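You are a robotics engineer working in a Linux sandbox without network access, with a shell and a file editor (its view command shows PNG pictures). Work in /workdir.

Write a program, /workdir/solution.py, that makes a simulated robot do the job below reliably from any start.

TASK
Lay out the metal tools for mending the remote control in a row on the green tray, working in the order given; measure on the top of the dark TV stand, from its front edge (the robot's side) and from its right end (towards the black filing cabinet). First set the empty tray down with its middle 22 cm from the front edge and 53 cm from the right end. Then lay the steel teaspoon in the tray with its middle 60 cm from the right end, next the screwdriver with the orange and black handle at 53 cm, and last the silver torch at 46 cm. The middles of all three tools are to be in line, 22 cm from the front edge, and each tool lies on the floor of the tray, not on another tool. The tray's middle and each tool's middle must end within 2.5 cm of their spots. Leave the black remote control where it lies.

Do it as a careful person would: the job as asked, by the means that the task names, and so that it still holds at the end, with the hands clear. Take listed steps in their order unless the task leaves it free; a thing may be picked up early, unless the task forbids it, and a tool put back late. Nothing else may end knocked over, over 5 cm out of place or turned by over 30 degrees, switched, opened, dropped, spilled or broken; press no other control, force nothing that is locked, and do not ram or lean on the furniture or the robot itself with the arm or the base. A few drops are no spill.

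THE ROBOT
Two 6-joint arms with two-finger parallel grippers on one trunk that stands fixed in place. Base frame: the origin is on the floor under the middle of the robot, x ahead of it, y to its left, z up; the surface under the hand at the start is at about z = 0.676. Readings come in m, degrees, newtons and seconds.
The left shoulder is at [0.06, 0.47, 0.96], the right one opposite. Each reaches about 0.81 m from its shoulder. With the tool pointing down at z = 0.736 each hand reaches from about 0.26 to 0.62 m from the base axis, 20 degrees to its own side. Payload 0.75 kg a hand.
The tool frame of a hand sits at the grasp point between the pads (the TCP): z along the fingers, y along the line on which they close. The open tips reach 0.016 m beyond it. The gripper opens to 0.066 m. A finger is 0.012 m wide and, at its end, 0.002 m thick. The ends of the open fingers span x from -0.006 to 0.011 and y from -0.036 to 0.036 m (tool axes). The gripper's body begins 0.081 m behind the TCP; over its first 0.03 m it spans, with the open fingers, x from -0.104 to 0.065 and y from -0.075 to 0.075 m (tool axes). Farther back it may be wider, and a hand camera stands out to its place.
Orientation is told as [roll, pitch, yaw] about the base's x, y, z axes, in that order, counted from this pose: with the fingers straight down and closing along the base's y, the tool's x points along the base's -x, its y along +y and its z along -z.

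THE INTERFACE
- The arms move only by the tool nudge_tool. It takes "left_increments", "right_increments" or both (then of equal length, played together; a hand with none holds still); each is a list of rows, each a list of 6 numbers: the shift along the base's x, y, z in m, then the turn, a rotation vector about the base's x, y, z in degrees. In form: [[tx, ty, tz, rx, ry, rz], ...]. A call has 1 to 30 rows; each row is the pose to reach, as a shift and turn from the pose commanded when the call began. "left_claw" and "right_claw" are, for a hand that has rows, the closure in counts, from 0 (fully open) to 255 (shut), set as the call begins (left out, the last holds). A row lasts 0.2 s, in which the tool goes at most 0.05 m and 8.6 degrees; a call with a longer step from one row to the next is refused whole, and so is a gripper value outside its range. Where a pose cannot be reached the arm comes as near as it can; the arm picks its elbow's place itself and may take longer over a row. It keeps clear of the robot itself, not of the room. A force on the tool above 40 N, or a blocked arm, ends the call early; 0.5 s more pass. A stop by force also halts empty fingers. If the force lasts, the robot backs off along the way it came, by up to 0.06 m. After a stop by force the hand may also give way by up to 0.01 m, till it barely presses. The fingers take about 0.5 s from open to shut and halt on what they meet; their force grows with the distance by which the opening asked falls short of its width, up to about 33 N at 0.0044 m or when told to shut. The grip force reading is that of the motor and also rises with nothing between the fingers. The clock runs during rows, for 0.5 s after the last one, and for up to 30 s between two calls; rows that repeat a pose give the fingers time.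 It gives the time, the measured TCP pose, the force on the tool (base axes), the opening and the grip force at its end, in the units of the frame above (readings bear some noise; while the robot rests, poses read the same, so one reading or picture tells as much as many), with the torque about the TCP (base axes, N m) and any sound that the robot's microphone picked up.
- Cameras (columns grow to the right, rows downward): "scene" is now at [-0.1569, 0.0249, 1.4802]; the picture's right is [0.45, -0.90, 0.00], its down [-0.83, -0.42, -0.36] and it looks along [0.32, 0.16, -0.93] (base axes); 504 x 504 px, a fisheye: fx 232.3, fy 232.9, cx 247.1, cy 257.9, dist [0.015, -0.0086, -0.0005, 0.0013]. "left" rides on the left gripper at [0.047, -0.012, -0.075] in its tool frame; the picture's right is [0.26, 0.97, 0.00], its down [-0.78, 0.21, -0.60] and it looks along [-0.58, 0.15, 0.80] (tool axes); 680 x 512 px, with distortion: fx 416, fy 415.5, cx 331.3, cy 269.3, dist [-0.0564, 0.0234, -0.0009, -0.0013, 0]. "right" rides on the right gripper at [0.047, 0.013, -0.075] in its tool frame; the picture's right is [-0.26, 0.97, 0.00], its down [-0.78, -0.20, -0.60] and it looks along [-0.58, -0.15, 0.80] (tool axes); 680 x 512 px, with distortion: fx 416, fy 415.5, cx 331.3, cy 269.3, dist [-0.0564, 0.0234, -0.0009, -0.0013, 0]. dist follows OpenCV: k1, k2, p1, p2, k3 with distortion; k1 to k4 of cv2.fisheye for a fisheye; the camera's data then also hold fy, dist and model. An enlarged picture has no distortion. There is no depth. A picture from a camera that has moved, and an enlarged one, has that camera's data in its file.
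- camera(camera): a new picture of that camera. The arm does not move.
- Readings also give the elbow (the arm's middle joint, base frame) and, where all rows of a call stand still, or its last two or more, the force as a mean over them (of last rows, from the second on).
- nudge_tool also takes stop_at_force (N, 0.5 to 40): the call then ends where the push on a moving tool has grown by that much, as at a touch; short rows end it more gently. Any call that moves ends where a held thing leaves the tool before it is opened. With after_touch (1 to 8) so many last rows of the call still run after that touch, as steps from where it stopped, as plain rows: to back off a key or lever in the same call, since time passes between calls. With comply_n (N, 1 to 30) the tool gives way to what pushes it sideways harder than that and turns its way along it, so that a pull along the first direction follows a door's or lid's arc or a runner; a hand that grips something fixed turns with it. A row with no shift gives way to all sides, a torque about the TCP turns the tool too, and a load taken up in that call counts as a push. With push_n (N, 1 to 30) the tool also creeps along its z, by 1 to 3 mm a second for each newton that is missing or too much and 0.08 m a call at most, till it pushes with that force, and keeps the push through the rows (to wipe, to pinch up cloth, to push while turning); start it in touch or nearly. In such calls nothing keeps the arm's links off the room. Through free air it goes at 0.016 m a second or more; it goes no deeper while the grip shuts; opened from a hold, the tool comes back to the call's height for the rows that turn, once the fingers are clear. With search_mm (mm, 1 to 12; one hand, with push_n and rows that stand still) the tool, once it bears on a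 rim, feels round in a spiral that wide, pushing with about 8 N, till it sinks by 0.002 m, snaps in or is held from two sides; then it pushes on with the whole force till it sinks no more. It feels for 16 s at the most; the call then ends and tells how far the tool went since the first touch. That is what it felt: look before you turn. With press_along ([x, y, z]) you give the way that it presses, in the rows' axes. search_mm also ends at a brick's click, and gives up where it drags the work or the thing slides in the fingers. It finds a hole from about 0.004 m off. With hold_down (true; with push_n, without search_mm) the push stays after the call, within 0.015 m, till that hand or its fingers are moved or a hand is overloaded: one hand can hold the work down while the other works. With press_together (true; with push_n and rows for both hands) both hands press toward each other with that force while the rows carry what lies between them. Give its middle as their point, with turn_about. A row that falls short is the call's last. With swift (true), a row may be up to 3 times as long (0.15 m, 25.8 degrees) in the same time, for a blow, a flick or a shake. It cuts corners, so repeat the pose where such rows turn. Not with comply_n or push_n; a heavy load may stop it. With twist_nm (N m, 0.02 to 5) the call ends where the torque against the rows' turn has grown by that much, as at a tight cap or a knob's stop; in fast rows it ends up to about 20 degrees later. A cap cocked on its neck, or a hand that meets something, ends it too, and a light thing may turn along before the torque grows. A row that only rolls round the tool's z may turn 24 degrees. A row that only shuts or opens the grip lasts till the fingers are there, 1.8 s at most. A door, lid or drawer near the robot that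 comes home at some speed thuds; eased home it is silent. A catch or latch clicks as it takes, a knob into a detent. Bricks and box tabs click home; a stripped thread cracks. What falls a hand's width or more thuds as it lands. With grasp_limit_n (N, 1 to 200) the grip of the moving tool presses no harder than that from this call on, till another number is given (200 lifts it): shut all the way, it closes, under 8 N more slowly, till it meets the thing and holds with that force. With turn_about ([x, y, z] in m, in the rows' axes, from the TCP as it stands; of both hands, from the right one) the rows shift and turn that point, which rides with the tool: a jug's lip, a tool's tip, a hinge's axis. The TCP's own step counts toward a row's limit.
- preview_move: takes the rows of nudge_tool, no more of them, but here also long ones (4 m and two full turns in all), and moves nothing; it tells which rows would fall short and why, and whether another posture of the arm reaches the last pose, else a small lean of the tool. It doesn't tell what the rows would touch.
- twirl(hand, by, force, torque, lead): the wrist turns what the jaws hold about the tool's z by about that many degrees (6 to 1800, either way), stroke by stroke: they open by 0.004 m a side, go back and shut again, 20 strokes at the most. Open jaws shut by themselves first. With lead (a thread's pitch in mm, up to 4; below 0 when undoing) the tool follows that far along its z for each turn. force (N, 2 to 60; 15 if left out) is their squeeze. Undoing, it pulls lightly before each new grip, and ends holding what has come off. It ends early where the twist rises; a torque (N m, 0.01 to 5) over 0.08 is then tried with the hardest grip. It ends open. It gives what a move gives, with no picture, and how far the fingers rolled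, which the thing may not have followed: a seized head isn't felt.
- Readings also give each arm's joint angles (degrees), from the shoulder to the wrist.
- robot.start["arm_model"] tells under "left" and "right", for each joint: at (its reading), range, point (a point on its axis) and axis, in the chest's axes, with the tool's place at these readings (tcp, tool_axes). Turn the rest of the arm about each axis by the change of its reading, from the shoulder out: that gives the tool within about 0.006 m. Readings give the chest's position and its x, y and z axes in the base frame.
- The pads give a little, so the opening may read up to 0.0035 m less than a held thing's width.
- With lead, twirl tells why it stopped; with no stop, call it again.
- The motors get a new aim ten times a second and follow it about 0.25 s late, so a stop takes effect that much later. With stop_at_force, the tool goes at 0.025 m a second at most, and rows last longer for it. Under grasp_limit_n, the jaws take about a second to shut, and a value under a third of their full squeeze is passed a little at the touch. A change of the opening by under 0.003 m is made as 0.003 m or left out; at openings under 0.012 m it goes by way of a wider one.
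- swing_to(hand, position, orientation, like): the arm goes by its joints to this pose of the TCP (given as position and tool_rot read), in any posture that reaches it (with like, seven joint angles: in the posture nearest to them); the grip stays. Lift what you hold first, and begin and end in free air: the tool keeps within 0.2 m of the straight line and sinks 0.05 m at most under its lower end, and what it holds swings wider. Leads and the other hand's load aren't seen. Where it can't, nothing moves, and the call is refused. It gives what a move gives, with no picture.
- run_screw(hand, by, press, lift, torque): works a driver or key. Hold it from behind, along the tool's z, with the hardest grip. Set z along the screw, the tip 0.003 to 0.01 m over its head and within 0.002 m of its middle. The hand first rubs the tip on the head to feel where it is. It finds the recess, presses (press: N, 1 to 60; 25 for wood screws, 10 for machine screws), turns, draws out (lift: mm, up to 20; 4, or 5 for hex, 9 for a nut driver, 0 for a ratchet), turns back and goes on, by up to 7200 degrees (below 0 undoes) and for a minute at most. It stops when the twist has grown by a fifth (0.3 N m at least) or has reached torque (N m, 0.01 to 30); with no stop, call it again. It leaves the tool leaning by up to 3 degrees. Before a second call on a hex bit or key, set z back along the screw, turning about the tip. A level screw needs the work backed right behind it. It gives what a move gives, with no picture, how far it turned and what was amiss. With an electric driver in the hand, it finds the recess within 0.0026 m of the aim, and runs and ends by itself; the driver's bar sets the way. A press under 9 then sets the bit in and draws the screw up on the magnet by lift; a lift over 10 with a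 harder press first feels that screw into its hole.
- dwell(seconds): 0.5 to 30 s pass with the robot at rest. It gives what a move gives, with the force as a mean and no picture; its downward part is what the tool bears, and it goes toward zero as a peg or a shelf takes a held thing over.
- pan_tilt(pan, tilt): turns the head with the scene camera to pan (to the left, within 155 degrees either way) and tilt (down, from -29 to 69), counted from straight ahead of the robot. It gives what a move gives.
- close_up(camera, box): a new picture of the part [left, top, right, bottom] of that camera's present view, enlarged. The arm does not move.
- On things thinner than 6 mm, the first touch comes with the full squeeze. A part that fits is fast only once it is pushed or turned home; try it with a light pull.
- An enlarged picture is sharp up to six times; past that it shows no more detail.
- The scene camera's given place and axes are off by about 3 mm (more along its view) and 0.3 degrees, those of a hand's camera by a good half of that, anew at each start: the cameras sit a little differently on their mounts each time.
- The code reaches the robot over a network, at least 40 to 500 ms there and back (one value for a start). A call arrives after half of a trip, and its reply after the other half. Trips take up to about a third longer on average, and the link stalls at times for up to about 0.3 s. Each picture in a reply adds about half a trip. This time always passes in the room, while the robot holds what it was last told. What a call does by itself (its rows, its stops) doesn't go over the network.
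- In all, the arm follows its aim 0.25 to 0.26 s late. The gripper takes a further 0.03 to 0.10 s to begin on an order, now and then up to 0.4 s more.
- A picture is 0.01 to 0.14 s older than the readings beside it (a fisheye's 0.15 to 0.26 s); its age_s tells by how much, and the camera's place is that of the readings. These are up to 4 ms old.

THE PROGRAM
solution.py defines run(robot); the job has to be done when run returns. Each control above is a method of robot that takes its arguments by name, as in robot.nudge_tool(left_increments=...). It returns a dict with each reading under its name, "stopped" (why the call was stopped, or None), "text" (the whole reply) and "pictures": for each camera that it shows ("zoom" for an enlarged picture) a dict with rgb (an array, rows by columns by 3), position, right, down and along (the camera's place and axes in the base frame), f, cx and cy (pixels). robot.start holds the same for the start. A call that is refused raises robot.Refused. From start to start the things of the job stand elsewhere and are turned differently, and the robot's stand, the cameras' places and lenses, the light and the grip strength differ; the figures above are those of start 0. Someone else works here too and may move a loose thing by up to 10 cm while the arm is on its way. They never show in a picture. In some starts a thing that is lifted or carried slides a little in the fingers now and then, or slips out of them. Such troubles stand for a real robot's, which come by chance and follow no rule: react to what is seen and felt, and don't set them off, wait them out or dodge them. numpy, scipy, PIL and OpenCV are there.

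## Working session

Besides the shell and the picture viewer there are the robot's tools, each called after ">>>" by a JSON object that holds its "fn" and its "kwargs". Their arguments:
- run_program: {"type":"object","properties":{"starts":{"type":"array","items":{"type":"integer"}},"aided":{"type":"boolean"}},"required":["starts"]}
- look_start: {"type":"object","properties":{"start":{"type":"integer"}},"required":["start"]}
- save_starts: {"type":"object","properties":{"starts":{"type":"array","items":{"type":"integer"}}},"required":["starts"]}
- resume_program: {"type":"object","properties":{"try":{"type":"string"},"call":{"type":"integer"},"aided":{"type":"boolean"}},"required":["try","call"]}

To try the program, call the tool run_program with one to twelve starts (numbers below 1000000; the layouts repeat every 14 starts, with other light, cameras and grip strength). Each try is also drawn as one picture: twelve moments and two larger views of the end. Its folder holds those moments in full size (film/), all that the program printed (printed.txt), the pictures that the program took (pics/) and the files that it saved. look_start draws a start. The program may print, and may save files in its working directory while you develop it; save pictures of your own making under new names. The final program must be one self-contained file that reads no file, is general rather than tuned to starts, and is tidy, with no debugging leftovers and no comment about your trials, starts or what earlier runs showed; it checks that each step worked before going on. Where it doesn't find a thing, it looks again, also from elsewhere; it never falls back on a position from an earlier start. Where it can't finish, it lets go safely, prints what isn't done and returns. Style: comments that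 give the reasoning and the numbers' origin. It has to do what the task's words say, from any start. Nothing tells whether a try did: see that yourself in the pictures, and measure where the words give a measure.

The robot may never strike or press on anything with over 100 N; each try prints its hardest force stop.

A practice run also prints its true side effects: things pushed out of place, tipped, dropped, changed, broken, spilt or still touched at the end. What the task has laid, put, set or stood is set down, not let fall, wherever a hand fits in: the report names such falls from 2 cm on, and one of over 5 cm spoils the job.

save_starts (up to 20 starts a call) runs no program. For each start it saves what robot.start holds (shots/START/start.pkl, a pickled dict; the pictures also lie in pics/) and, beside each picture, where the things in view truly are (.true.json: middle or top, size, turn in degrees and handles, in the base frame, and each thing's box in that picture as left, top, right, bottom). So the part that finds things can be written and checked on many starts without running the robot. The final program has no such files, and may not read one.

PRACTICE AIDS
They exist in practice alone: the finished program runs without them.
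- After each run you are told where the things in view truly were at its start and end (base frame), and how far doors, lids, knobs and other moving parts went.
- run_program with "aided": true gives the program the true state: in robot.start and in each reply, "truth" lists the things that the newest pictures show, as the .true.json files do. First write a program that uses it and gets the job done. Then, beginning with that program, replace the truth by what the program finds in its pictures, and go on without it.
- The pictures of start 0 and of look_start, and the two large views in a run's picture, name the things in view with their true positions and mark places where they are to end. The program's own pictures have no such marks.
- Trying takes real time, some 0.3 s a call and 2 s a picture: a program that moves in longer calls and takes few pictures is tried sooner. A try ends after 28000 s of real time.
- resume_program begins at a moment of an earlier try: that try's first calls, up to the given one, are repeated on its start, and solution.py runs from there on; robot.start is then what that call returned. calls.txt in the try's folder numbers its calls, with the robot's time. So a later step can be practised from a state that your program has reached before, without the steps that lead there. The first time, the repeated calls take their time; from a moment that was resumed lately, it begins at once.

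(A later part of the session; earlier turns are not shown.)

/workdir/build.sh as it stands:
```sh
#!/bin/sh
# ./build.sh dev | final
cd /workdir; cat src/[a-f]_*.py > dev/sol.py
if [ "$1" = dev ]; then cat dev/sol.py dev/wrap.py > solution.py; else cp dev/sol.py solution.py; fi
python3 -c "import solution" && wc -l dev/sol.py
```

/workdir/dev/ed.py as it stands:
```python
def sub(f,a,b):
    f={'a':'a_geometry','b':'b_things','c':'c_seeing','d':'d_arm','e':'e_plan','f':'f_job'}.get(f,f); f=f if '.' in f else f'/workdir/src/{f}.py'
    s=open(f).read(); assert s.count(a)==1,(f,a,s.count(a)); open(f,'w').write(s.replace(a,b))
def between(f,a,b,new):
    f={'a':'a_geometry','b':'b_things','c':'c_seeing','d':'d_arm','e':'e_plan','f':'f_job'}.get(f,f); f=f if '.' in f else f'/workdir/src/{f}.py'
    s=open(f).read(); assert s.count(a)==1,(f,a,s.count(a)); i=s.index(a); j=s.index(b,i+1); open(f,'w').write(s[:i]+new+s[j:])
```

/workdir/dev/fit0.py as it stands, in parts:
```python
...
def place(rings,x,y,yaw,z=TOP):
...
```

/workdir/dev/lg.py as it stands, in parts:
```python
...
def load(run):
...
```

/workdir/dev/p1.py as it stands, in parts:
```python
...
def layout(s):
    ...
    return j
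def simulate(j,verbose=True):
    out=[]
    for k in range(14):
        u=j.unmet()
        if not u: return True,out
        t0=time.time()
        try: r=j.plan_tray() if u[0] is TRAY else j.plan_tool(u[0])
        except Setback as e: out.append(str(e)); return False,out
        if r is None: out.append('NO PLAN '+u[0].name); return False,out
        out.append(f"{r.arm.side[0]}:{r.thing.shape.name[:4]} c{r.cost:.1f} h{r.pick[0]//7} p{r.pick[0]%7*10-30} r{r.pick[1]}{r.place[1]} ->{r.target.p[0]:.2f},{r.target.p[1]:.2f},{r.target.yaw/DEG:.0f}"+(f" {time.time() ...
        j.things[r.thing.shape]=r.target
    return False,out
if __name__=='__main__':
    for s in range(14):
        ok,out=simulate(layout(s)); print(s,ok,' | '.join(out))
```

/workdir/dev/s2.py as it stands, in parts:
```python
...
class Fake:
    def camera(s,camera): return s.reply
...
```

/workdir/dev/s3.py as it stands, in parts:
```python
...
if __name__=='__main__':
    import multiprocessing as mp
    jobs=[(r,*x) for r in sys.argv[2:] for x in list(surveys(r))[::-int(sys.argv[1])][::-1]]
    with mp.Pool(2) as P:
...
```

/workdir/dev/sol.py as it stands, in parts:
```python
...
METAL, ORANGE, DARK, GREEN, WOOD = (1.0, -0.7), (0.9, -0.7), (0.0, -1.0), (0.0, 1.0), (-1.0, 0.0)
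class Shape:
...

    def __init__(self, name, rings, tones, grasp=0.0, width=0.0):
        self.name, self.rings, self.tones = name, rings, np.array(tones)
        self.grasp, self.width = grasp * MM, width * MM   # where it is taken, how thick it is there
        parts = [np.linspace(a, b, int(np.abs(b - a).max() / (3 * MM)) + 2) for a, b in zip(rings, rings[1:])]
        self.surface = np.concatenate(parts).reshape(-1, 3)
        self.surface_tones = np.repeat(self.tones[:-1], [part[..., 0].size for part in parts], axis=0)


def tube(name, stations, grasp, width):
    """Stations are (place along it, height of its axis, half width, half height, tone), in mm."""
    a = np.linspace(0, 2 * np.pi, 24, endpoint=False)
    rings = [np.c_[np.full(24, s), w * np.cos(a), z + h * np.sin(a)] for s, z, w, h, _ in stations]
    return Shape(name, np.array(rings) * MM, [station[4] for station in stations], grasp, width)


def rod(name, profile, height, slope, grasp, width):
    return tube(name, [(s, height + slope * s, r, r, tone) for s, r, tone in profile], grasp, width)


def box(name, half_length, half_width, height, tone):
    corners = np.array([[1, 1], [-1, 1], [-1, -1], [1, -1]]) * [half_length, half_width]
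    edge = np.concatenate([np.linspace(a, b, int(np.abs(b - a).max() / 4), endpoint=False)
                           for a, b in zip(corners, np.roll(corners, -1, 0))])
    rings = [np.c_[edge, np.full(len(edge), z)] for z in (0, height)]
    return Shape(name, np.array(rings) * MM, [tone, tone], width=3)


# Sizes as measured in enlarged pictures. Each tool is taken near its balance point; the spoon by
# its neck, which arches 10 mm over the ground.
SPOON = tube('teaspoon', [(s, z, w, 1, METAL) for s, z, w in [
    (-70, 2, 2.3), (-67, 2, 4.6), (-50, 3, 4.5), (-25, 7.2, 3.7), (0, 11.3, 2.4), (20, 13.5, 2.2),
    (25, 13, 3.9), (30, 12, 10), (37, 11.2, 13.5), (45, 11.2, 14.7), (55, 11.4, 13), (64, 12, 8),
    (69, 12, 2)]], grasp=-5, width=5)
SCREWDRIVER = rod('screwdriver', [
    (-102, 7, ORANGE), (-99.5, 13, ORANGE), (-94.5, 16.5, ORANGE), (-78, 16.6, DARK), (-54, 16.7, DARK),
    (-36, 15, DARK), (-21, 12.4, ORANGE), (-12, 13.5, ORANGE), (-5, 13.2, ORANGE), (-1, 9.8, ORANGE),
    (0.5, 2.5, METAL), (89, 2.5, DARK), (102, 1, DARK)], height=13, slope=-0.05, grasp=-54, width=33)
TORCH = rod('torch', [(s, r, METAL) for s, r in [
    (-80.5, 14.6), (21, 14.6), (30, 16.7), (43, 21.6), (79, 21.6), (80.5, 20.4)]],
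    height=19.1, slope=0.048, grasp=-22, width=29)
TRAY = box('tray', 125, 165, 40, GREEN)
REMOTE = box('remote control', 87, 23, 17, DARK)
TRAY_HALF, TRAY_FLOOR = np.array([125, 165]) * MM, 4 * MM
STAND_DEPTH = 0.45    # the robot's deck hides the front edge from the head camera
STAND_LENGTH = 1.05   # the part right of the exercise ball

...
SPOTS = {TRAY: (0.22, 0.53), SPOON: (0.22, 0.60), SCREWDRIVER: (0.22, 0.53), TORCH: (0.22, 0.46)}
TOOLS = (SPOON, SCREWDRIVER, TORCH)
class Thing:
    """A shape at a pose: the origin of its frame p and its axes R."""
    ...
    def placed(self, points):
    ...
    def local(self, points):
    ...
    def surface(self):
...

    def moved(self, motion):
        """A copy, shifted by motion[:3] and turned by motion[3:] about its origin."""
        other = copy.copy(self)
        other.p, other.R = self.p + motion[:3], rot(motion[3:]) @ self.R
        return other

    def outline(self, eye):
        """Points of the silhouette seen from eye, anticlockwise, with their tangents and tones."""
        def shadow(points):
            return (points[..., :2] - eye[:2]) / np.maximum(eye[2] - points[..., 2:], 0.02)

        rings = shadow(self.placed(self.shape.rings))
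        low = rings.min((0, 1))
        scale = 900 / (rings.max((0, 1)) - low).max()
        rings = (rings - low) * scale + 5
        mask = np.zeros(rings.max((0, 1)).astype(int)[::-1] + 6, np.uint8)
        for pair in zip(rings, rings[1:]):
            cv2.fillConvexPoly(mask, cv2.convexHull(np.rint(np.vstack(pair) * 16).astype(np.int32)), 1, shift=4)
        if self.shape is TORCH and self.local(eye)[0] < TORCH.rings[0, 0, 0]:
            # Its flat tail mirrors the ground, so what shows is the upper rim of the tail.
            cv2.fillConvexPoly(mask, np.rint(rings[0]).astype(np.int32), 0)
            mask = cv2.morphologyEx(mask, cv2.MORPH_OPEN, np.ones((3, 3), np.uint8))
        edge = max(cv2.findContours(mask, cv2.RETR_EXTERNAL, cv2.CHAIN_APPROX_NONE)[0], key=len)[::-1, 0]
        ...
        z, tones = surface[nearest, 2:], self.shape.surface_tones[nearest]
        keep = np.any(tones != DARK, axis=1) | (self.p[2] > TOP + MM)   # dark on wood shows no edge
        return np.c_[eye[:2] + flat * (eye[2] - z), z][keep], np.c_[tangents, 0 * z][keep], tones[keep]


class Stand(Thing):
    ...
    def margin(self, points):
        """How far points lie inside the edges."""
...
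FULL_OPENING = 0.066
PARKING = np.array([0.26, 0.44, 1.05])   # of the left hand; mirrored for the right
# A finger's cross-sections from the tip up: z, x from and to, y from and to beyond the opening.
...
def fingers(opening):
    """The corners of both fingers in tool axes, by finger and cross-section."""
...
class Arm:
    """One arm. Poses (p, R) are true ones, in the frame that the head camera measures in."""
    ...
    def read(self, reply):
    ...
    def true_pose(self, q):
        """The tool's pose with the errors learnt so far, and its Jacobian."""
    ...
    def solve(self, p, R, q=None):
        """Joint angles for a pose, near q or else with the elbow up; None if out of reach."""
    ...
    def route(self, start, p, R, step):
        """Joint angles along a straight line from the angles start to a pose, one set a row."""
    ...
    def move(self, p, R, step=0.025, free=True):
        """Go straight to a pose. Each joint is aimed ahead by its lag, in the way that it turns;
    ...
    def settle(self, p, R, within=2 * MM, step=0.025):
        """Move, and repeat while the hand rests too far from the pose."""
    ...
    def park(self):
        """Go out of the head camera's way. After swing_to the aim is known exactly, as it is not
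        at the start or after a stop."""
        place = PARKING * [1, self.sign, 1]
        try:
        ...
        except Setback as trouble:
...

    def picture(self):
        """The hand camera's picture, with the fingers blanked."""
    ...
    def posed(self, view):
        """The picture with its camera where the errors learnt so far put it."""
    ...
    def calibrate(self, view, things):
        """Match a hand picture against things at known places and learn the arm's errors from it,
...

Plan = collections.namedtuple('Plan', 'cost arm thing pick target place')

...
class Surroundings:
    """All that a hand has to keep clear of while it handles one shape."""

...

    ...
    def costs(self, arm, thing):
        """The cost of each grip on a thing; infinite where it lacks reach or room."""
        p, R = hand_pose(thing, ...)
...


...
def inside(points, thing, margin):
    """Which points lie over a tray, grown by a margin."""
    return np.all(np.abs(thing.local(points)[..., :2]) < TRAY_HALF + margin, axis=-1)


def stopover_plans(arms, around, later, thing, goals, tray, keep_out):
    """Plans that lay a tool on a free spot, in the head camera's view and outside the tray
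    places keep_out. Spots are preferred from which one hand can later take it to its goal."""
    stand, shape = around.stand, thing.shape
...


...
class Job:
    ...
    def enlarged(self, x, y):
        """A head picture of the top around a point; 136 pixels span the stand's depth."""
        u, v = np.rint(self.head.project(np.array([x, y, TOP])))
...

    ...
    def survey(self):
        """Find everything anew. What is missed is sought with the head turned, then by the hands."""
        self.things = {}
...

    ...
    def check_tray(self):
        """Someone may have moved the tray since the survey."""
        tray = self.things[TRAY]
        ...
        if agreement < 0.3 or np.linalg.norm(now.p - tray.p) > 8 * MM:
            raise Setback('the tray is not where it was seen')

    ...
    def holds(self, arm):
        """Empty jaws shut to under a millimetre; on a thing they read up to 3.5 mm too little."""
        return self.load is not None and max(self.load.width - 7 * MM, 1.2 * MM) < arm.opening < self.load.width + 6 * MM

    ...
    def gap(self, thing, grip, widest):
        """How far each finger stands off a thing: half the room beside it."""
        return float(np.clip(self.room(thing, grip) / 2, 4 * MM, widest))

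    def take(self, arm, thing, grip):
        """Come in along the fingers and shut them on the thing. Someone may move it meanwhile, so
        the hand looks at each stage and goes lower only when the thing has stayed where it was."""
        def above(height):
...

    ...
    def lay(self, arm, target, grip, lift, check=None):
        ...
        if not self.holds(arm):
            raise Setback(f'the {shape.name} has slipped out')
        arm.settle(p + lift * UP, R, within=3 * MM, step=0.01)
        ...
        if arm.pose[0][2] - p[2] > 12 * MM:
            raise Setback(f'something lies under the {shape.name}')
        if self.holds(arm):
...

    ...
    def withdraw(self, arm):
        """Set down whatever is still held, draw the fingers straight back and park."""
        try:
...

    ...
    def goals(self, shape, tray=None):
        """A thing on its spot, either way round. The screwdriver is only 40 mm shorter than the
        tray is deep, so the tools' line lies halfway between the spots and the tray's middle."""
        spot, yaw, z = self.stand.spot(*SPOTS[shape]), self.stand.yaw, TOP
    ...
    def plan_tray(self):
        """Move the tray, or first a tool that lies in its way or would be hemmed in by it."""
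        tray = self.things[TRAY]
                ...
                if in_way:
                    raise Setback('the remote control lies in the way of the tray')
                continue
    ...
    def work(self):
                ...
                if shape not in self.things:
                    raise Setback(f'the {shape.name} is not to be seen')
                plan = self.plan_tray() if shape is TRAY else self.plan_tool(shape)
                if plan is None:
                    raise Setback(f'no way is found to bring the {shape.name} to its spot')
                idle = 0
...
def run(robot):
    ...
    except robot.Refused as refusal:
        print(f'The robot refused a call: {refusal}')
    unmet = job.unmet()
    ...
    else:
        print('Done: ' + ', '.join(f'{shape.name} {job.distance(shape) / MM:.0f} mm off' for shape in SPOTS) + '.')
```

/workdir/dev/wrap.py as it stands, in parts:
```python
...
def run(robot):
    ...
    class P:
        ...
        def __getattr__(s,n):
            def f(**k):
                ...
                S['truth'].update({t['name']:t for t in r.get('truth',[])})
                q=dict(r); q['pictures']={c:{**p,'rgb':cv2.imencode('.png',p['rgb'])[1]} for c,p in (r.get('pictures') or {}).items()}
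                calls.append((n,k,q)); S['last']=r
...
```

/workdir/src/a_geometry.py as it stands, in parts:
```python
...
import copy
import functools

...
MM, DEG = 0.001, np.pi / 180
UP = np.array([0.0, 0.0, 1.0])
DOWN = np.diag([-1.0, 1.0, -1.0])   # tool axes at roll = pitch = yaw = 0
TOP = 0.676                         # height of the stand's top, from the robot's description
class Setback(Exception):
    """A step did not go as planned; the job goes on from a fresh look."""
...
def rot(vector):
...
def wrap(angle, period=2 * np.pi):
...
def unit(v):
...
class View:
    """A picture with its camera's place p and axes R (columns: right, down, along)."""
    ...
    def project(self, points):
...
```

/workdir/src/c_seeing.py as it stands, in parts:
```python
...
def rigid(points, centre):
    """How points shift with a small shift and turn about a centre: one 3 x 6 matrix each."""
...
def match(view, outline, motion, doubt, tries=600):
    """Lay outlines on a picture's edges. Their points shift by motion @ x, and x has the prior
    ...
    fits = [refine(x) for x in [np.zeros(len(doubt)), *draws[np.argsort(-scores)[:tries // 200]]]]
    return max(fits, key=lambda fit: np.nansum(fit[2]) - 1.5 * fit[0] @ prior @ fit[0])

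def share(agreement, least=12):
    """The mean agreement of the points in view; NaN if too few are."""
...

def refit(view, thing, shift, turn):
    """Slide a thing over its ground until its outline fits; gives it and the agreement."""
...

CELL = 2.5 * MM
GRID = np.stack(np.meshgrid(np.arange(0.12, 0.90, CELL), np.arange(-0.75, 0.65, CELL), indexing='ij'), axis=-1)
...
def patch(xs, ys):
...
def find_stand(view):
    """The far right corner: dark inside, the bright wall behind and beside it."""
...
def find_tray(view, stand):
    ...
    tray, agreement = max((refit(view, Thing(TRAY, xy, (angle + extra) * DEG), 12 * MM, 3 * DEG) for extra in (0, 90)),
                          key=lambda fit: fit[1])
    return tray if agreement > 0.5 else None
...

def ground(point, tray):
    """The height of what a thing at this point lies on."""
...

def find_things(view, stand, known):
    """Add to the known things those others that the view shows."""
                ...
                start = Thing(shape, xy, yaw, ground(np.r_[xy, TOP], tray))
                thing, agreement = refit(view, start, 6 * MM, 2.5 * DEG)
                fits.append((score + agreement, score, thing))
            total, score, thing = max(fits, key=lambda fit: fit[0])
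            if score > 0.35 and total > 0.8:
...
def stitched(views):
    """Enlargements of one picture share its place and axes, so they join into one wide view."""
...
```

```bash
cd /workdir; grep -E 'BAL' runs/013_start5/dev.txt | head -14 | cut -c1-120; grep -n -B7 -A6 'STOP' runs/013_start5/dev.txt | cut -c1-150 | head -90
```

```text
[ 32    46] >> BAL torch -15 12 swivel -1.9 share 0.81 [(1, 0.728)] op 27.1
[ 35    48] >> BAL torch -15 7 swivel 25.8 share 0.71 [(23, 0.726)] op 27.1
[ 68    95] >> BAL torch -3 12 swivel -0.8 share 0.87 [(1, 0.727)] op 26.2
[ 71    97] >> BAL torch -3 7 swivel -1.1 share 0.89 [(1, 0.727)] op 26.2
[ 74   100] >> BAL torch -3 4 swivel -0.4 share 0.88 [(1, 0.727)] op 26.5
[ 77   102] >> BAL torch -3 2.5 swivel 24.2 share 0.65 [(26, 0.73)] op 26.7
[119   163] >> BAL screwdriver -60 12 swivel -1.0 share 0.74 [(0, 0.72)] op 31.1
[122   165] >> BAL screwdriver -60 7 swivel 0.2 share 0.7 [(2, 0.719)] op 31.3
[125   168] >> BAL screwdriver -60 4 swivel 10.8 share 0.69 [(12, 0.709)] op 31.3
[128   170] >> BAL screwdriver -60 2.5 swivel 10.9 share 0.71 [(12, 0.71)] op 31.3
[131   173] >> BAL screwdriver -60 1.5 swivel 10.6 share 0.68 [(13, 0.71)] op 31.3
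[159   209] >> BAL screwdriver -50 12 swivel 0.5 share 0.7 [(1, 0.722)] op 30.8
[162   211] >> BAL screwdriver -50 7 swivel 3.7 share 0.68 [(4, 0.719)] op 30.8
[165   214] >> BAL screwdriver -50 4 swivel 4.7 share 0.69 [(5, 0.719)] op 30.8
25-[ 35    48] >> BAL torch -15 7 swivel 25.8 share 0.71 [(23, 0.726)] op 27.1
26-[ 37    51]   move r [ 392 -359   54] miss [ 0.4 -0.  -0.4] F [12.5, 3.9, -14.4] op 26.7
27-[ 38    52]   move r [ 392 -359   46] miss [-4.3 -2.3 -1.1] F [-10.0, -4.2, 7.7] op 26.7
28-[ 39    54]   move r [ 392 -359   38] miss [-2.9 -2.  -1.5] F [1.7, 2.1, 6.0] op 26.5
29-[ 40    55]   move r [ 392 -359   30] miss [ 0.2 -0.9 -0.2] F [-4.2, 0.1, 6.5] op 26.5
30-[ 41    56]   move r [ 392 -359   22] miss [-4.4 -1.3 -2.5] F [-10.9, -3.1, 8.7] op 26.5
31-[ 42    58]   move r [ 392 -359   14] miss [-5.5 -0.4 -6.7] F [-5.2, -1.7, 20.9] op 26.2
32:[ 43    60] STOP stopped in row 5 (right hand): the force on the tool passed its limit  [[0.2592, 0.4403, 1.0478], [0.3923, -0.3663, 0.692]]
33-[ 43    60] >> the right arm stopped: stopped in row 5 (right hand): the force on the tool passed its limit at 40 N (the readings are from after th
34-[ 44    61]   grip 45.0 -> 45.3 0.1
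35-[ 45    64]   move r [ 406 -358   75] miss [-8.  -2.3 -7.8] F [-1.1, 0.6, -9.7] op 45.3
36-[ 46    65]   move r [ 424 -357  160] miss [-4.4  0.  -0. ] F [-2.5, 0.1, -8.8] op 45.3
37-[ 47    68]   move r [ 260 -440  374] miss [-0.   1.2 -1.8] F [1.6, 1.7, -9.8] op 45.3
38-[ 51    69] SURVEY 8 5.4s goal [426  12] tray [392 128] -180 e[6 6] | scre [ 429 -221] -0 e[5 8] | torc [ 402 -358] 0 e[7 9] | teas [ 280 -210] -90
--
56-[ 74   100] >> BAL torch -3 4 swivel -0.4 share 0.88 [(1, 0.727)] op 26.5
57-[ 77   102] >> BAL torch -3 2.5 swivel 24.2 share 0.65 [(26, 0.73)] op 26.7
58-[ 79   105]   move r [ 398 -355   50] miss [ 2.8 -0.7 -0. ] F [0.7, -0.1, -11.5] op 26.0
59-[ 80   106]   move r [ 398 -355   42] miss [-0.7  0.4 -0.2] F [-11.1, -2.7, 8.1] op 26.0
60-[ 81   108]   move r [ 398 -355   34] miss [-0.1  1.   0.7] F [-1.6, 1.1, 6.8] op 26.0
61-[ 82   109]   move r [ 398 -355   26] miss [1.3 1.  1. ] F [2.0, -0.1, 6.6] op 26.0
62-[ 83   110]   move r [ 398 -355   18] miss [ 0.6  0.2 -2.6] F [-15.4, -7.1, 19.2] op 26.0
63:[ 84   112] STOP stopped in row 4 (right hand): the force on the tool passed its limit  [[0.2594, 0.4403, 1.0476], [0.3937, -0.36, 0.6921]]
64-[ 84   112] >> the right arm stopped: stopped in row 4 (right hand): the force on the tool passed its limit at 40 N (the readings are from after th
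65-[ 85   113]   grip 45.0 -> 43.7 0.1
66-[ 86   115]   move r [ 399 -359   75] miss [-5.9 -1.7 -6.1] F [11.7, 3.5, -10.3] op 44.9
67-[ 87   117]   move r [ 405 -358  160] miss [-2.7 -1.5 -2.3] F [-1.0, -1.7, -10.7] op 44.9
68-[ 88   120]   move r [ 260 -440  374] miss [-2.7 -0.3 -0.6] F [0.4, 2.7, -10.0] op 44.9
69-[ 92   120] SURVEY 13 5.7s goal [426  12] tray [392 128] 0 e[6 6] | scre [ 429 -221] -0 e[5 8] | torc [ 396 -355] 1 e[6 8] | teas [ 280 -210] -90 e
--
98-[131   173] >> BAL screwdriver -60 1.5 swivel 10.6 share 0.68 [(13, 0.71)] op 31.3
99-[133   176]   move r [ 370 -219   50] miss [ 0.7 -0.5 -0.5] F [10.0, 8.1, -11.6] op 30.8
100-[134   177]   move r [ 370 -219   42] miss [-0.5 -1.5 -2.3] F [-8.6, -7.1, 7.7] op 30.8
101-[135   178]   move r [ 370 -219   34] miss [-1.  -0.6 -1.6] F [-7.8, -6.0, 6.6] op 30.8
102-[136   180]   move r [ 370 -219   26] miss [-1.  -0.4 -1.6] F [-7.6, -5.3, 6.9] op 30.8
103-[137   181]   move r [ 370 -219   18] miss [-0.7 -0.2 -2.8] F [-9.1, -6.0, 11.7] op 30.6
104-[138   183]   move r [ 370 -219   10] miss [-1.   0.1 -9.9] F [-16.7, -13.0, 30.1] op 30.6
105:[139   184] STOP stopped in row 1 (right hand): the force on the tool passed its limit  [[0.2594, 0.4403, 1.0475], [0.3665, -0.2301, 0.6912]]
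106-[139   184] >> the right arm stopped: stopped in row 1 (right hand): the force on the tool passed its limit at 60 N (the readings are from after t
107-[142   184] SURVEY 21 5.0s goal [426  12] tray [392 128] 0 e[6 6] | scre [ 427 -217] 7 e[5 8] | torc [ 322 -329] 2 e[7 8] | teas [ 279 -210] -90 e
108-[142   184] PLAN 6 0.1 right screwdriver head 0 pitch 0 rolls 0 0 to [ 427. -217.    0.] 7
109-[143   191]   grip 66.0 -> 65.5 0.1
110-[144   193]   move r [ 381 -223  151] miss [-5.5 -6.3 -8.9] F [-1.9, -1.4, -9.2] op 65.5
111-[145   193]   cal 22 dp [ 0.4 -0.8 -1.2] {'st': 0.85, 'scre': 0.91, 'torc': 0.84}
--
155-[206   266] >> BAL screwdriver -40 4 swivel 14.4 share 0.6 [(15, 0.713)] op 30.4
156-[208   268]   move r [ 394 -223   52] miss [ 1.   0.9 -0.4] F [11.3, 9.5, -11.2] op 29.7
157-[209   270]   move r [ 394 -223   44] miss [-0.8  0.3  0.2] F [-8.3, -7.4, 7.9] op 29.7
158-[210   271]   move r [ 394 -223   36] miss [-0.4  0.1 -0.7] F [-9.9, -6.5, 7.0] op 29.7
159-[211   272]   move r [ 394 -223   28] miss [-0.5 -0.3 -0.2] F [-9.7, -7.4, 8.0] op 29.7
160-[212   274]   move r [ 394 -223   20] miss [-0.8 -0.2 -0.4] F [-10.3, -7.1, 9.1] op 29.7
161-[213   275]   move r [ 394 -223   12] miss [-1.  -0.4 -7.3] F [-19.2, -15.0, 26.2] op 29.7
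162:[214   276] STOP stopped in row 1 (right hand): the force on the tool passed its limit  [[0.2594, 0.4403, 1.0475], [0.3913, -0.2323, 0.6911]]
163-[214   276] >> the right arm stopped: stopped in row 1 (right hand): the force on the tool passed its limit at 55 N (the readings are from after t
164-[217   276] SURVEY 31 5.3s goal [426  13] tray [392 128] -180 e[6 6] | scre [ 429 -218] 7 e[4 8] | torc [ 322 -329] 2 e[7 8] | teas [ 280 -210] -8
165-[217   276] PLAN 6 2.2 right teaspoon head 0 pitch -10 rolls 0 0 to [ 280. -210.    0.] -89
166-[218   284]   grip 66.0 -> 65.1 0.0
167-[219   288]   move r [ 279 -179  150] miss [-4.6 -5.2 -9. ] F [1.5, -1.5, -10.2] op 66.0
168-[220   288]   cal 32 dp [-0.6  1.3 -0.2] {'st': 0.85, 'scre': 0.95, 'torc': 0.87, 'teas': 0.9}
--
239-[317   416]   move r [ 287 -226   50] miss [-1.6 -1.5  0.8] F [7.2, 8.4, -11.9] op 3.5
240-[320   418] >> BAL teaspoon 15 12 swivel -2.8 share 0.75 [(17, 0.714)] op 3.7
241-[322   421]   move r [ 287 -226   50] miss [ 0.4  0.5 -0.4] F [6.8, 9.8, -11.2] op 3.5
242-[323   422]   move r [ 287 -226   42] miss [ 0.6  1.8 -0.9] F [-4.0, -3.9, 6.5] op 3.5
243-[324   424]   move r [ 287 -226   34] miss [1.8 3.2 0.1] F [-6.1, -7.4, 7.5] op 3.5
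244-[325   425]   move r [ 287 -226   26] miss [2.4 1.7 0.6] F [-4.3, -6.7, 8.3] op 3.5
245-[326   426]   move r [ 287 -226   18] miss [ 1.5  2.4 -2.2] F [-9.0, -8.4, 15.6] op 3.5
246:[327   428] STOP stopped in row 4 (right hand): the force on the tool passed its limit  [[0.2594, 0.4403, 1.0475], [0.2845, -0.2321, 0.6936]]
247-[327   428] >> the right arm stopped: stopped in row 4 (right hand): the force on the tool passed its limit at 40 N (the readings are from after t
248-[328   429]   grip 21.0 -> 20.2 0.0
249-[329   431]   move r [ 285 -218   75] miss [-0.6 -2.9 -5.6] F [-1.4, -3.6, -9.9] op 20.7
250-[330   433]   move r [ 285 -201  160] miss [-0.7 -1.5  1.3] F [0.1, -2.0, -9.6] op 20.7
251-[331   437]   move r [ 260 -440  374] miss [ 0.3 -2.3 -2.7] F [1.7, 1.1, -9.3] op 20.7
252-[332   438] >> Not done: the tray is not on its spot, the teaspoon is not on its spot, the screwdriver is not on its spot, the torch is not on its
```

```bash
cd /workdir; cp -r src src_v1; python3 - <<'E'
import sys; sys.path.insert(0,'dev')
from ed import *
# ---- things
between('b',"    def __init__(self, name, rings, tones, grasp","        parts = [",'''    def __init__(self, name, rings, tones, grasps=None):
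        self.name, self.rings, self.tones = name, rings, np.array(tones)
        self.grasps = grasps   # places along a tool, in mm, where it may be taken, with their costs
''')
sub('b',"def tube(name, stations, grasp, width):","def tube(name, stations, grasps):")
sub('b',"for station in stations], grasp, width)","for station in stations], grasps)")
sub('b',"def rod(name, profile, height, slope, grasp, width):","def rod(name, profile, height, slope, grasps):")
sub('b',"for s, r, tone in profile], grasp, width)","for s, r, tone in profile], grasps)")
sub('b',"[tone, tone], width=3)","[tone, tone])")
sub('b',"""# Sizes as measured in enlarged pictures. Each tool is taken near its balance point; the spoon by
# its neck, which arches 10 mm over the ground.""","""# Sizes as measured in enlarged pictures. A tool is best taken at its balance point, or it swivels
# between the pads; for the spoon that is the neck, which arches 10 mm over the ground.""")
sub('b',"grasp=-5, width=5)","grasps={0: 0, 12: 3, -22: 4})")
sub('b',"(102, 1, DARK)], height=13, slope=-0.05, grasp=-54, width=33)","(102, 1, DARK)],\n    height=13, slope=-0.05, grasps={-54: 0, -30: 4, -78: 6, 25: 8})")
sub('b',"grasp=-22, width=29)","grasps={0: 0, 12: 3, -22: 5, -45: 12})")
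sub('b',"TRAY_HALF, TRAY_FLOOR = np.array([125, 165]) * MM, 4 * MM","TRAY_HALF, TRAY_FLOOR, TRAY_WALL = np.array([125, 165]) * MM, 4 * MM, 3 * MM")
sub('b',"STAND_LENGTH = 1.05   # the part right of the exercise ball","STAND_LENGTH = 1.05   # the part right of the exercise ball, which rests on the stand\nBALL_SPOT, BALL_RADIUS = (0.22, 1.215), 0.22   # from the front edge, from the right end")
between('b',"    def moved(self, motion):","    def outline(self, eye):",'''    def moved(self, motion, pivot=None):
        """A copy, shifted by motion[:3] and turned by motion[3:] about a pivot or its origin."""
        other, turn, pivot = copy.copy(self), rot(motion[3:]), self.p if pivot is None else pivot
        other.p, other.R = pivot + turn @ (self.p - pivot) + motion[:3], turn @ self.R
        return other

    def differs(self, other):
        """How far, on average, its surface lies from the same in another pose."""
        return np.linalg.norm(self.surface - other.surface, axis=1).mean()

    def clearance(self, other):
        """How far it lies from another thing, seen from above."""
        return cKDTree(other.surface[:, :2]).query(self.surface[::5, :2])[0].min()

''')
sub('b',"""        keep = np.any(tones != DARK, axis=1) | (self.p[2] > TOP + MM)   # dark on wood shows no edge
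""","""        on_tray = abs(self.p[2] - TOP - TRAY_FLOOR) < MM
        keep = np.any(tones != DARK, axis=1) | on_tray   # dark on wood shows no edge
""")
# ---- seeing
between('c',"def refit(view, thing","CELL = 2.5",'''def fit(view, thing, ways, pivot):
    """Move a thing until its outline fits; gives it and the agreement. Each column of ways is a
    shift and turn about the pivot that it may well have made."""
    for scale, tries in ((1, 600), (0.3, 1)):
        outline = thing.outline(view.p)
        x, _, agreement = match(view, outline, rigid(outline[0], pivot) @ ways * scale, np.eye(ways.shape[1]), tries)
        thing = thing.moved(ways @ x * scale, pivot)
    return thing, np.nan_to_num(share(agreement))


def refit(view, thing, shift, turn):
    """Fit a thing by sliding it over its ground."""
    return fit(view, thing, np.diag([shift, shift, 0, 0, 0, turn])[:, [0, 1, 5]], thing.p)


def ground(point, tray):
    """The height of what a thing at this point lies on."""
    return TOP + TRAY_FLOOR * bool(tray and np.all(np.abs(tray.local(point)[:2]) < TRAY_HALF))


def refit_fallen(view, thing, tray):
    """A tool that has fallen may lean on the tray's rim or another tool, one end on the ground."""
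    fits = []
    for pitch in np.arange(-30, 31, 6) * DEG:
        guess = Thing(thing.shape, thing.p, thing.yaw)
        foot = guess.placed(0.85 * thing.shape.rings[-1, 0] * [np.sign(pitch), 0, 0])
        guess = guess.moved(np.r_[0, 0, ground(foot, tray) - TOP, pitch * guess.R[:, 1]], foot)
        guess.p[:2] = view.p[:2] + (thing.p - view.p)[:2] * (view.p - guess.p)[2] / (view.p - thing.p)[2]
        guess, agreement = refit(view, guess, 10 * MM, 6 * DEG)
        fits.append((agreement - 0.04 * (abs(pitch) > DEG) - 0.1 * abs(pitch), guess, agreement))
    return max(fits, key=lambda one: one[0])[1:]


''')
s=open('src/c_seeing.py').read(); i=s.rindex("def ground(point, tray):"); j=s.index("def find_things"); open('src/c_seeing.py','w').write(s[:i]+s[j:])
sub('c',"key=lambda fit: np.nansum(fit[2]) - 1.5 * fit[0] @ prior @ fit[0])","key=lambda one: np.nansum(one[2]) - 1.5 * one[0] @ prior @ one[0])")
sub('c',"key=lambda fit: fit[1])","key=lambda one: one[1])")
sub('c',"key=lambda fit: fit[0])","key=lambda one: one[0])")
sub('c',"def find_things(view, stand, known):","def find_things(view, stand, known, fallen=()):")
sub('c',"""                thing, agreement = refit(view, start, 6 * MM, 2.5 * DEG)
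""","""                if shape in fallen and score > 0.25:
                    thing, agreement = refit_fallen(view, start, tray)
                else:
                    thing, agreement = refit(view, start, 6 * MM, 2.5 * DEG)
""")
# ---- arm
sub('d',"PARKING = np.array([0.26, 0.44, 1.05])   # of the left hand; mirrored for the right","# Out of the head camera's sight of the top; the left hand also keeps off the exercise ball.\nPARKING = {'left': np.array([0.24, 0.38, 1.05]), 'right': np.array([0.26, -0.44, 1.05])}")
sub('d',"PARKING * [1, self.sign, 1]","PARKING[self.side]")
E
cat > src/e_plan.py <<'E'


# ---------------------------------------------------------------- choosing how to hold and where to put

LINK, HAND = 0.303, 0.2      # upper arm or forearm; wrist to grasp point (from the arm model)
LONGEST_REACH = 0.58         # elbow bent by 34 degrees; straighter, friction alone trips the force stop
STEEPEST_ARM = 77 * DEG      # upper arm from the vertical, 4 degrees short of its limit
LEAST_WRIST_BEND = 14 * DEG  # a straight wrist lines up two joints, which then swing wildly
DECK_EDGE, DECK_TOP = 0.19, 0.85   # the robot's deck, with a margin
DECK_SHADOW = 0.27           # nearer than this the head camera does not see the stand
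PAD_MIDDLE = 3.5 * MM        # along the tool's x
HOVER = 0.13                 # from this height the hand camera sees a whole tool
CARRY = {TRAY: 0.04, SPOON: 0.065, SCREWDRIVER: 0.065, TORCH: 0.065}   # tools clear the 40 mm rim
PITCHES, ROLLS = range(-40, 41, 10), (0, -10, 10, -20, 20, -30, 30)
PLAIN = np.s_[:2 * len(PITCHES), :3]   # a tool's grips at its balance point, with little roll

Plan = collections.namedtuple('Plan', 'cost arm thing pick target place')


class Grip(collections.namedtuple('Grip', 'p R width cost row')):
    """The tool's pose in a thing's frame and the thing's width there; or a table of such."""

    def at(self, index):
        return Grip(*(field[index] for field in self))

    def on(self, thing, height=0.0):
        """The tool's pose on a thing, drawn back along the fingers until it is so much higher."""
        R = thing.R @ self.R
        return thing.placed(self.p) + R[..., 2] * height / np.minimum(R[..., 2:, 2], -0.7), R


@functools.cache
def grips(shape):
    """The ways to hold a shape: a row for each place and pitch, a column for each roll.
    Pitch leans the hand along the thing or the tray's wall and gives reach. Roll leans it across;
    a tool just turns about its axis with that, so it may differ between taking and laying."""
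    places = []   # (point, heading, width, the fingertips' height over the ground, cost)
    if shape is TRAY:   # held off the middle or by a short wall it sags more
        x, y = TRAY_HALF - TRAY_WALL / 2
        for side in (-1, 1):
            places += [([side * x, off * MM, 0.022], np.pi / 2, TRAY_WALL, 7 * MM, abs(off) / 7) for off in (0, -35, 35)]
            places += [([0, side * y, 0.022], 0, TRAY_WALL, 7 * MM, 3)]
    else:   # a deep grip is safer; a shallow one leaves the lower fingertip room to roll
        for along, cost in shape.grasps.items():
            half, height = (np.interp(along * MM, shape.rings[:, 0, 0], shape.rings[:, 0, k]) for k in (1, 2))
            deep = 2.5 * MM if shape is SPOON else 5 * MM
            places += [([along * MM, 0, height], 0, 2 * half, lowest, cost + extra)
                       for lowest, extra in ((deep, 0), (max(deep, height - 6 * MM), 2))]
    table = []
    for (point, heading, width, lowest, cost), flip, pitch in itertools.product(places, (0, np.pi), PITCHES):
        leant = rot([0, pitch * DEG, 0]) @ DOWN
        tip = ((fingers(0)[0, 0] - [PAD_MIDDLE, 0, 0]) @ leant[2]).min()
        pad = np.array([PAD_MIDDLE, 0, (point[2] + tip - lowest) / leant[2, 2]])
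        table.append([(point - R @ pad, R, width, cost + (pitch / 30) ** 4 + (roll / 10) ** 2, len(table))
                      for roll in (ROLLS[:1] if shape is TRAY else ROLLS)
                      for R in [rot((heading + flip) * UP) @ rot([roll * DEG, 0, 0]) @ leant]])
    return Grip(*(np.array([[entry[k] for entry in row] for row in table]) for k in range(5)))


@functools.cache
def hand_points():
    """Points on each shut finger, and on the gripper's body with its cameras, in tool axes."""
    corners = fingers(0)
    levels = np.linspace(corners[:, 0], corners[:, 1], 13, axis=1)
    body = ([(x, y, -0.081) for x in (-0.035, 0, 0.035) for y in np.linspace(-0.075, 0.075, 7)]
            + [(x, y, z) for x, z in ((0.065, -0.065), (0.04, -0.06), (-0.125, -0.1)) for y in (-0.025, 0, 0.025)])
    return (*np.linspace(levels[..., :2, :], levels[..., 2:, :], 5, axis=1).reshape(2, -1, 3), np.array(body))


def clears_ball(stand, p, R):
    """Spheres about the fingers, the gripper's body and the wrist, each with 20 mm to spare."""
    ball = stand.spot(*BALL_SPOT) + BALL_RADIUS * UP
    return np.all([np.linalg.norm(p - back * R[..., 2] - ball, axis=-1) > BALL_RADIUS + radius
                   for back, radius in ((0, 0.06), (0.09, 0.14), (HAND, 0.11))], axis=0)


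class Surroundings:
    """All that a hand has to keep clear of while it handles one shape."""

    def __init__(self, stand, things, shape):
        self.stand = stand
        others = [thing.surface for thing in things.values() if thing.shape is not shape]
        self.tree = cKDTree(np.vstack(others + [[0, 0, 0]]))

    def room(self, thing, grip):
        """How far each finger and the gripper's body are from all else when shut on a thing.
        The fingers are tried nearer together, so that a slight overlap shows as less than zero."""
        (p, R), rooms = grip.on(thing), []
        tucked = np.minimum(grip.width / 2, 8 * MM)
        for part, side in zip(hand_points(), (1, -1, 0)):
            middle = p + side * R[..., 1] * (grip.width / 2 - tucked)[..., None]
            points = middle[..., None, :] + part @ R.swapaxes(-1, -2)
            room = self.tree.query(points, distance_upper_bound=0.04)[0].min(-1)
            height = points[..., 2].min(-1) - min(thing.p[2], TOP + TRAY_FLOOR)
            if side:   # on a rolled hand, the lower finger sinks as it opens
                to_ground = (height + MM) / np.maximum(-side * R[..., 2, 1], 0.01) - tucked
                room = np.minimum(np.where(room > 4 * MM, room - tucked, -np.inf), 2 * to_ground)
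            else:
                room = np.where(np.minimum(room, height) > 8 * MM, np.minimum(room, height), -np.inf)
            barred = (self.stand.local(points)[..., 0] > 0.01) | (points[..., 0] < DECK_EDGE) & (points[..., 2] < DECK_TOP)
            rooms.append(np.where(barred.any(-1), -np.inf, np.minimum(room, 0.03)))   # the wall is just behind
        return np.array(rooms)

    def costs(self, arm, thing, table):
        """The cost of each grip on a thing; infinite where it lacks reach or room."""
        p, R = table.on(thing)
        wrist = p - HAND * R[..., 2] - arm.shoulder
        reach = np.linalg.norm(wrist, axis=-1)
        slope, half_bend = np.arccos(wrist[..., 2] / reach), np.arccos(np.minimum(reach / (2 * LINK), 1))
        outward = (R[..., :2, 2] * unit(wrist[..., :2])).sum(-1)
        wrist_bend = np.pi - np.arctan2(outward, -R[..., 2, 2]) - slope - half_bend
        twist = np.abs(wrap(np.arctan2(R[..., 1, 1], R[..., 0, 1]) - np.pi / 2 - np.arctan2(wrist[..., 1], wrist[..., 0])))
        within = ((reach < LONGEST_REACH) & (slope - half_bend < STEEPEST_ARM) & (wrist_bend > LEAST_WRIST_BEND)
                  & (twist < 160 * DEG) & clears_ball(self.stand, p, R) & clears_ball(self.stand, *table.on(thing, HOVER)))
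        room = np.full(within.shape, -np.inf)
        room[within] = self.room(thing, table.at(within)).min(0)
        # Each shortfall counts by its square, in units of what is barely worth avoiding.
        shortfalls = [(reach - 0.48) / 0.045, (reach - 0.555) / 0.006, twist / 2.5, (30 * DEG - wrist_bend) / (12 * DEG),
                      (28 * MM - room) / (9 * MM), (8 * MM - room) / (2.5 * MM)]
        return np.where(room > -4 * MM, table.cost + (np.maximum(shortfalls, 0) ** 2).sum(0), np.inf)


def pairings(arm, table, thing, pick_costs, target, place_costs):
    """Plans that take a thing and lay it at a target with grips of the same row."""
    totals = pick_costs.min(1) + place_costs.min(1)
    return [Plan(totals[i], arm, thing, table.at((i, pick_costs[i].argmin())), target, table.at((i, place_costs[i].argmin())))
            for i in np.flatnonzero(np.isfinite(totals))]


def cheapest_picks(arm, around, thing, count):
    """The rows of grips with which a thing is taken most easily, and their costs."""
    costs = around.costs(arm, thing, grips(thing.shape))
    rows = [row for row in np.argsort(costs.min(1))[:count] if np.isfinite(costs[row].min())]
    return grips(thing.shape).at(rows), costs[rows]


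def direct_plans(arms, around, thing, targets):
    return [plan for arm in arms for table, costs in [cheapest_picks(arm, around, thing, 60)] for target in targets
            for plan in pairings(arm, table, thing, costs, target, around.costs(arm, target, table))]


def is_sound(plan, stand):
    """Whether the whole way, from parking to parking, lies within the arm's reach and joint
    ranges and clear of the ball."""
    arm, lift = plan.arm, CARRY[plan.thing.shape] * UP
    (a, A), (b, B), parking = plan.pick.on(plan.thing), plan.place.on(plan.target), (PARKING[arm.side], DOWN)
    way = [arm.solve(*parking)]
    try:
        for pose in (plan.pick.on(plan.thing, HOVER), (a, A), (a + lift, A), (b + lift, B), (b, B),
                     plan.place.on(plan.target, HOVER), parking):
            way += arm.route(way[-1], *pose, 0.04)
    except Setback:
        return False
    return (np.all((way > arm.limits[:, 0] + 3 * DEG) & (way < arm.limits[:, 1] - 3 * DEG))
            and all(clears_ball(stand, *arm.true_pose(q)[:2]) for q in way))


def inside(points, thing, margin):
    """Which points lie over a tray, grown by a margin."""
    return np.all(np.abs(thing.local(points)[..., :2]) < TRAY_HALF + margin, axis=-1)


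def stopover_plans(arms, around, later, thing, goals, tray, keep_out):
    """Plans that lay a tool on a free spot, in the head camera's view and outside the tray
    places keep_out. Their costs include the way on from that spot to the tool's goal."""
    stand, shape = around.stand, thing.shape
    hull, plain = shape.surface[::len(shape.surface) // 60], grips(shape).at(PLAIN)
    spots = []
    for front, right in patch(np.arange(0.04, STAND_DEPTH, 0.02), np.arange(0.1, 0.9, 0.03)):
        at = stand.spot(front, right)
        for quarter in range(4):
            spot = Thing(shape, at, stand.yaw + quarter * np.pi / 2, ground(at, tray))
            points = spot.placed(hull)
            if (stand.margin(points).min() > 0.025 and points[:, 0].min() > DECK_SHADOW
                    and np.linalg.norm(at - thing.p) > 0.02
                    and not any(inside(points, place, 0.025).any() for place in keep_out)
                    and around.tree.query(points, distance_upper_bound=0.02)[0].min() > 0.02):
                spots.append(spot)
    # Tried are the spots that both arms reach best, and those nearest to the tool.
    spots.sort(key=lambda spot: max(np.linalg.norm(spot.placed(plain.p.mean((0, 1))) - arm.shoulder) for arm in arms))
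    spots = spots[:180] + sorted(spots[180:], key=lambda spot: np.linalg.norm(spot.p - thing.p))[:60]
    picks = {arm: cheapest_picks(arm, around, thing, 14) for arm in arms}
    ends = {arm: np.min([later.costs(arm, goal, plain) for goal in goals], axis=(0, 2)) for arm in arms}
    plans = []
    for spot in spots:
        takes = {arm: later.costs(arm, spot, plain).min(1) for arm in arms}
        onward = min(np.minimum(takes[arm] + ends[arm], 2 * takes[arm] + 18).min() for arm in arms)   # or by one more stop
        plans += [plan._replace(cost=plan.cost + onward + 3)
                  for arm, (table, costs) in picks.items() if np.isfinite(onward) and len(costs)
                  for plan in pairings(arm, table, thing, costs, spot, around.costs(arm, spot, table))]
    return plans
E
cat > src/f_job.py <<'E'


# ---------------------------------------------------------------- the job

# The task allows 25 mm and the head camera measures to about 6 mm. A thing is laid again while it
# is over GOOD off; once the job has gone on from it, only when it is over STILL_GOOD off.
GOOD, STILL_GOOD = 10 * MM, 18 * MM
MOST_ROUNDS = 40
# Poses (x, y, heading) from which the left hand looks over the stand; mirrored for the right.
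LOOKOUTS = [(0.40, 0.25, 0), (0.40, 0.20, -70), (0.29, 0.33, -90), (0.29, 0.20, -90), (0.29, 0.05, -90)]


class Moved(Setback):
    """A hand has seen its thing in another pose, from which the job is planned anew."""


class Job:
    def __init__(self, robot):
        self.robot = robot
        self.arms = [Arm(robot, 'left'), Arm(robot, 'right')]
        self.stand, self.things, self.head = None, {}, None
        self.calibrated, self.met = set(), set()
        self.corrections, self.failures = collections.Counter(), collections.Counter()
        self.load = None         # the grip that a hand is shut with
        self.unsettled = set()   # still to be set down by hand, wherever they lie: what has slipped, for one

    # ------------------------------------------------ looking

    def turn_head(self, pan, tilt):
        self.robot.pan_tilt(pan=pan, tilt=tilt)
        self.robot.dwell(seconds=0.5)
        self.head = View(self.robot.camera(camera='scene')['pictures']['scene'])

    def enlarged(self, x, y):
        """A head picture of the top around a point; 136 pixels span the stand's depth."""
        u, v = np.rint(self.head.project(np.array([x, y, TOP])))
        box = [int(u - 68), int(v - 68), int(u + 68), int(v + 68)]
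        return View(self.robot.close_up(camera='scene', box=box)['pictures']['zoom'])

    def landmarks(self):
        return [self.stand] + [thing for shape, thing in self.things.items() if shape is not REMOTE]

    def look_out(self, arm, x, y, heading):
        arm.move(np.array([x, arm.sign * y, TOP + 0.22]), rot(arm.sign * heading * DEG * UP) @ DOWN, step=0.035)
        view = arm.picture()
        arm.calibrate(view, self.landmarks())
        return arm.posed(view)

    def get_ready(self, arm):
        arm.grip(FULL_OPENING)
        if arm not in self.calibrated:
            for lookout in LOOKOUTS[:2]:
                self.look_out(arm, *lookout)
            self.calibrated.add(arm)

    def survey(self):
        """Find everything anew. What is missed is sought with the head turned, then by the hands."""
        self.things = {}
        for other_way in (None, (0, 38), (0, 50)):
            if other_way:
                self.turn_head(*other_way)
            view = stitched([self.enlarged(0.5, y) for y in (0.36, -0.38, 0.0)])
            self.stand = find_stand(view) or self.stand
            if self.stand:
                self.things = find_things(view, self.stand, self.things, self.unsettled)
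            if not self.missing():
                return
        for arm in self.arms:
            if self.stand and self.missing():
                try:
                    self.get_ready(arm)
                    for lookout in LOOKOUTS:
                        if self.missing():
                            view = self.look_out(arm, *lookout)
                            self.things = find_things(view, self.stand, self.things, self.unsettled)
                finally:
                    arm.park()

    def missing(self):
        return [shape for shape in SPOTS if shape not in self.things]

    def sight(self, arm, thing, close=False):
        """Look at a thing from above; gives it as it lies to the hand. From close up the fingers
        may hide it, which tells nothing against it."""
        shape, view = thing.shape, arm.picture()
        seen, agreement = next(one for one in arm.calibrate(view, self.landmarks()) if one[0].shape is shape)
        if close and np.isnan(agreement):
            return thing
        # Pushed along its own edges a thing still half fits, so a better fit nearby is sought too.
        rivals = [refit(arm.posed(view), seen, 25 * MM, 6 * DEG)]
        if shape in self.unsettled and shape in TOOLS and not close:
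            rivals.append(refit_fallen(arm.posed(view), seen, self.things.get(TRAY)))
        for rival, better in rivals:
            if better > np.nan_to_num(agreement) + 0.08:
                seen, agreement = rival, better
        if not agreement > (0.3 if close else 0.45):
            raise Setback(f'the {shape.name} is not where it was seen')
        self.things[shape] = seen
        return seen

    def in_hand(self, arm, shape, grip):
        """A held tool as the grip should have it, and as the hand camera sees it (or None)."""
        view, (p, R) = arm.picture(), arm.pose
        meant = Thing(shape, p, 0)
        meant.R = R @ grip.R.T
        meant.p = p - meant.R @ grip.p
        spread = [6 * MM, 1.5 * MM, 3 * MM, 1 * DEG, 6 * DEG, 1.5 * DEG]   # it slides and swivels between the pads
        seen, agreement = fit(view, meant, np.kron(np.eye(2), R) * spread, p)
        return meant, seen if agreement > 0.4 else None

    def check_tray(self):
        """Someone may have moved the tray since the survey."""
        tray = self.things[TRAY]
        now, agreement = refit(self.enlarged(*tray.p[:2]), tray, 15 * MM, 3 * DEG)
        if agreement < 0.3 or np.linalg.norm(now.p - tray.p) > 8 * MM:
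            raise Setback('the tray is not where it was seen')

    # ------------------------------------------------ handling

    def holds(self, arm):
        """Empty jaws shut to under a millimetre; on a thing they read up to 3.5 mm too little."""
        return self.load is not None and max(self.load.width - 7 * MM, 1.2 * MM) < arm.opening < self.load.width + 6 * MM

    def gaps(self, thing, grip, widest):
        """How far each finger stands off a thing: half the room beside it."""
        room = Surroundings(self.stand, self.things, thing.shape).room(thing, grip)
        return np.clip(room[:2] / 2, 2 * MM, widest)

    def take(self, arm, thing, grip):
        """Come in along the fingers and shut them on the thing. Someone may move it meanwhile, so
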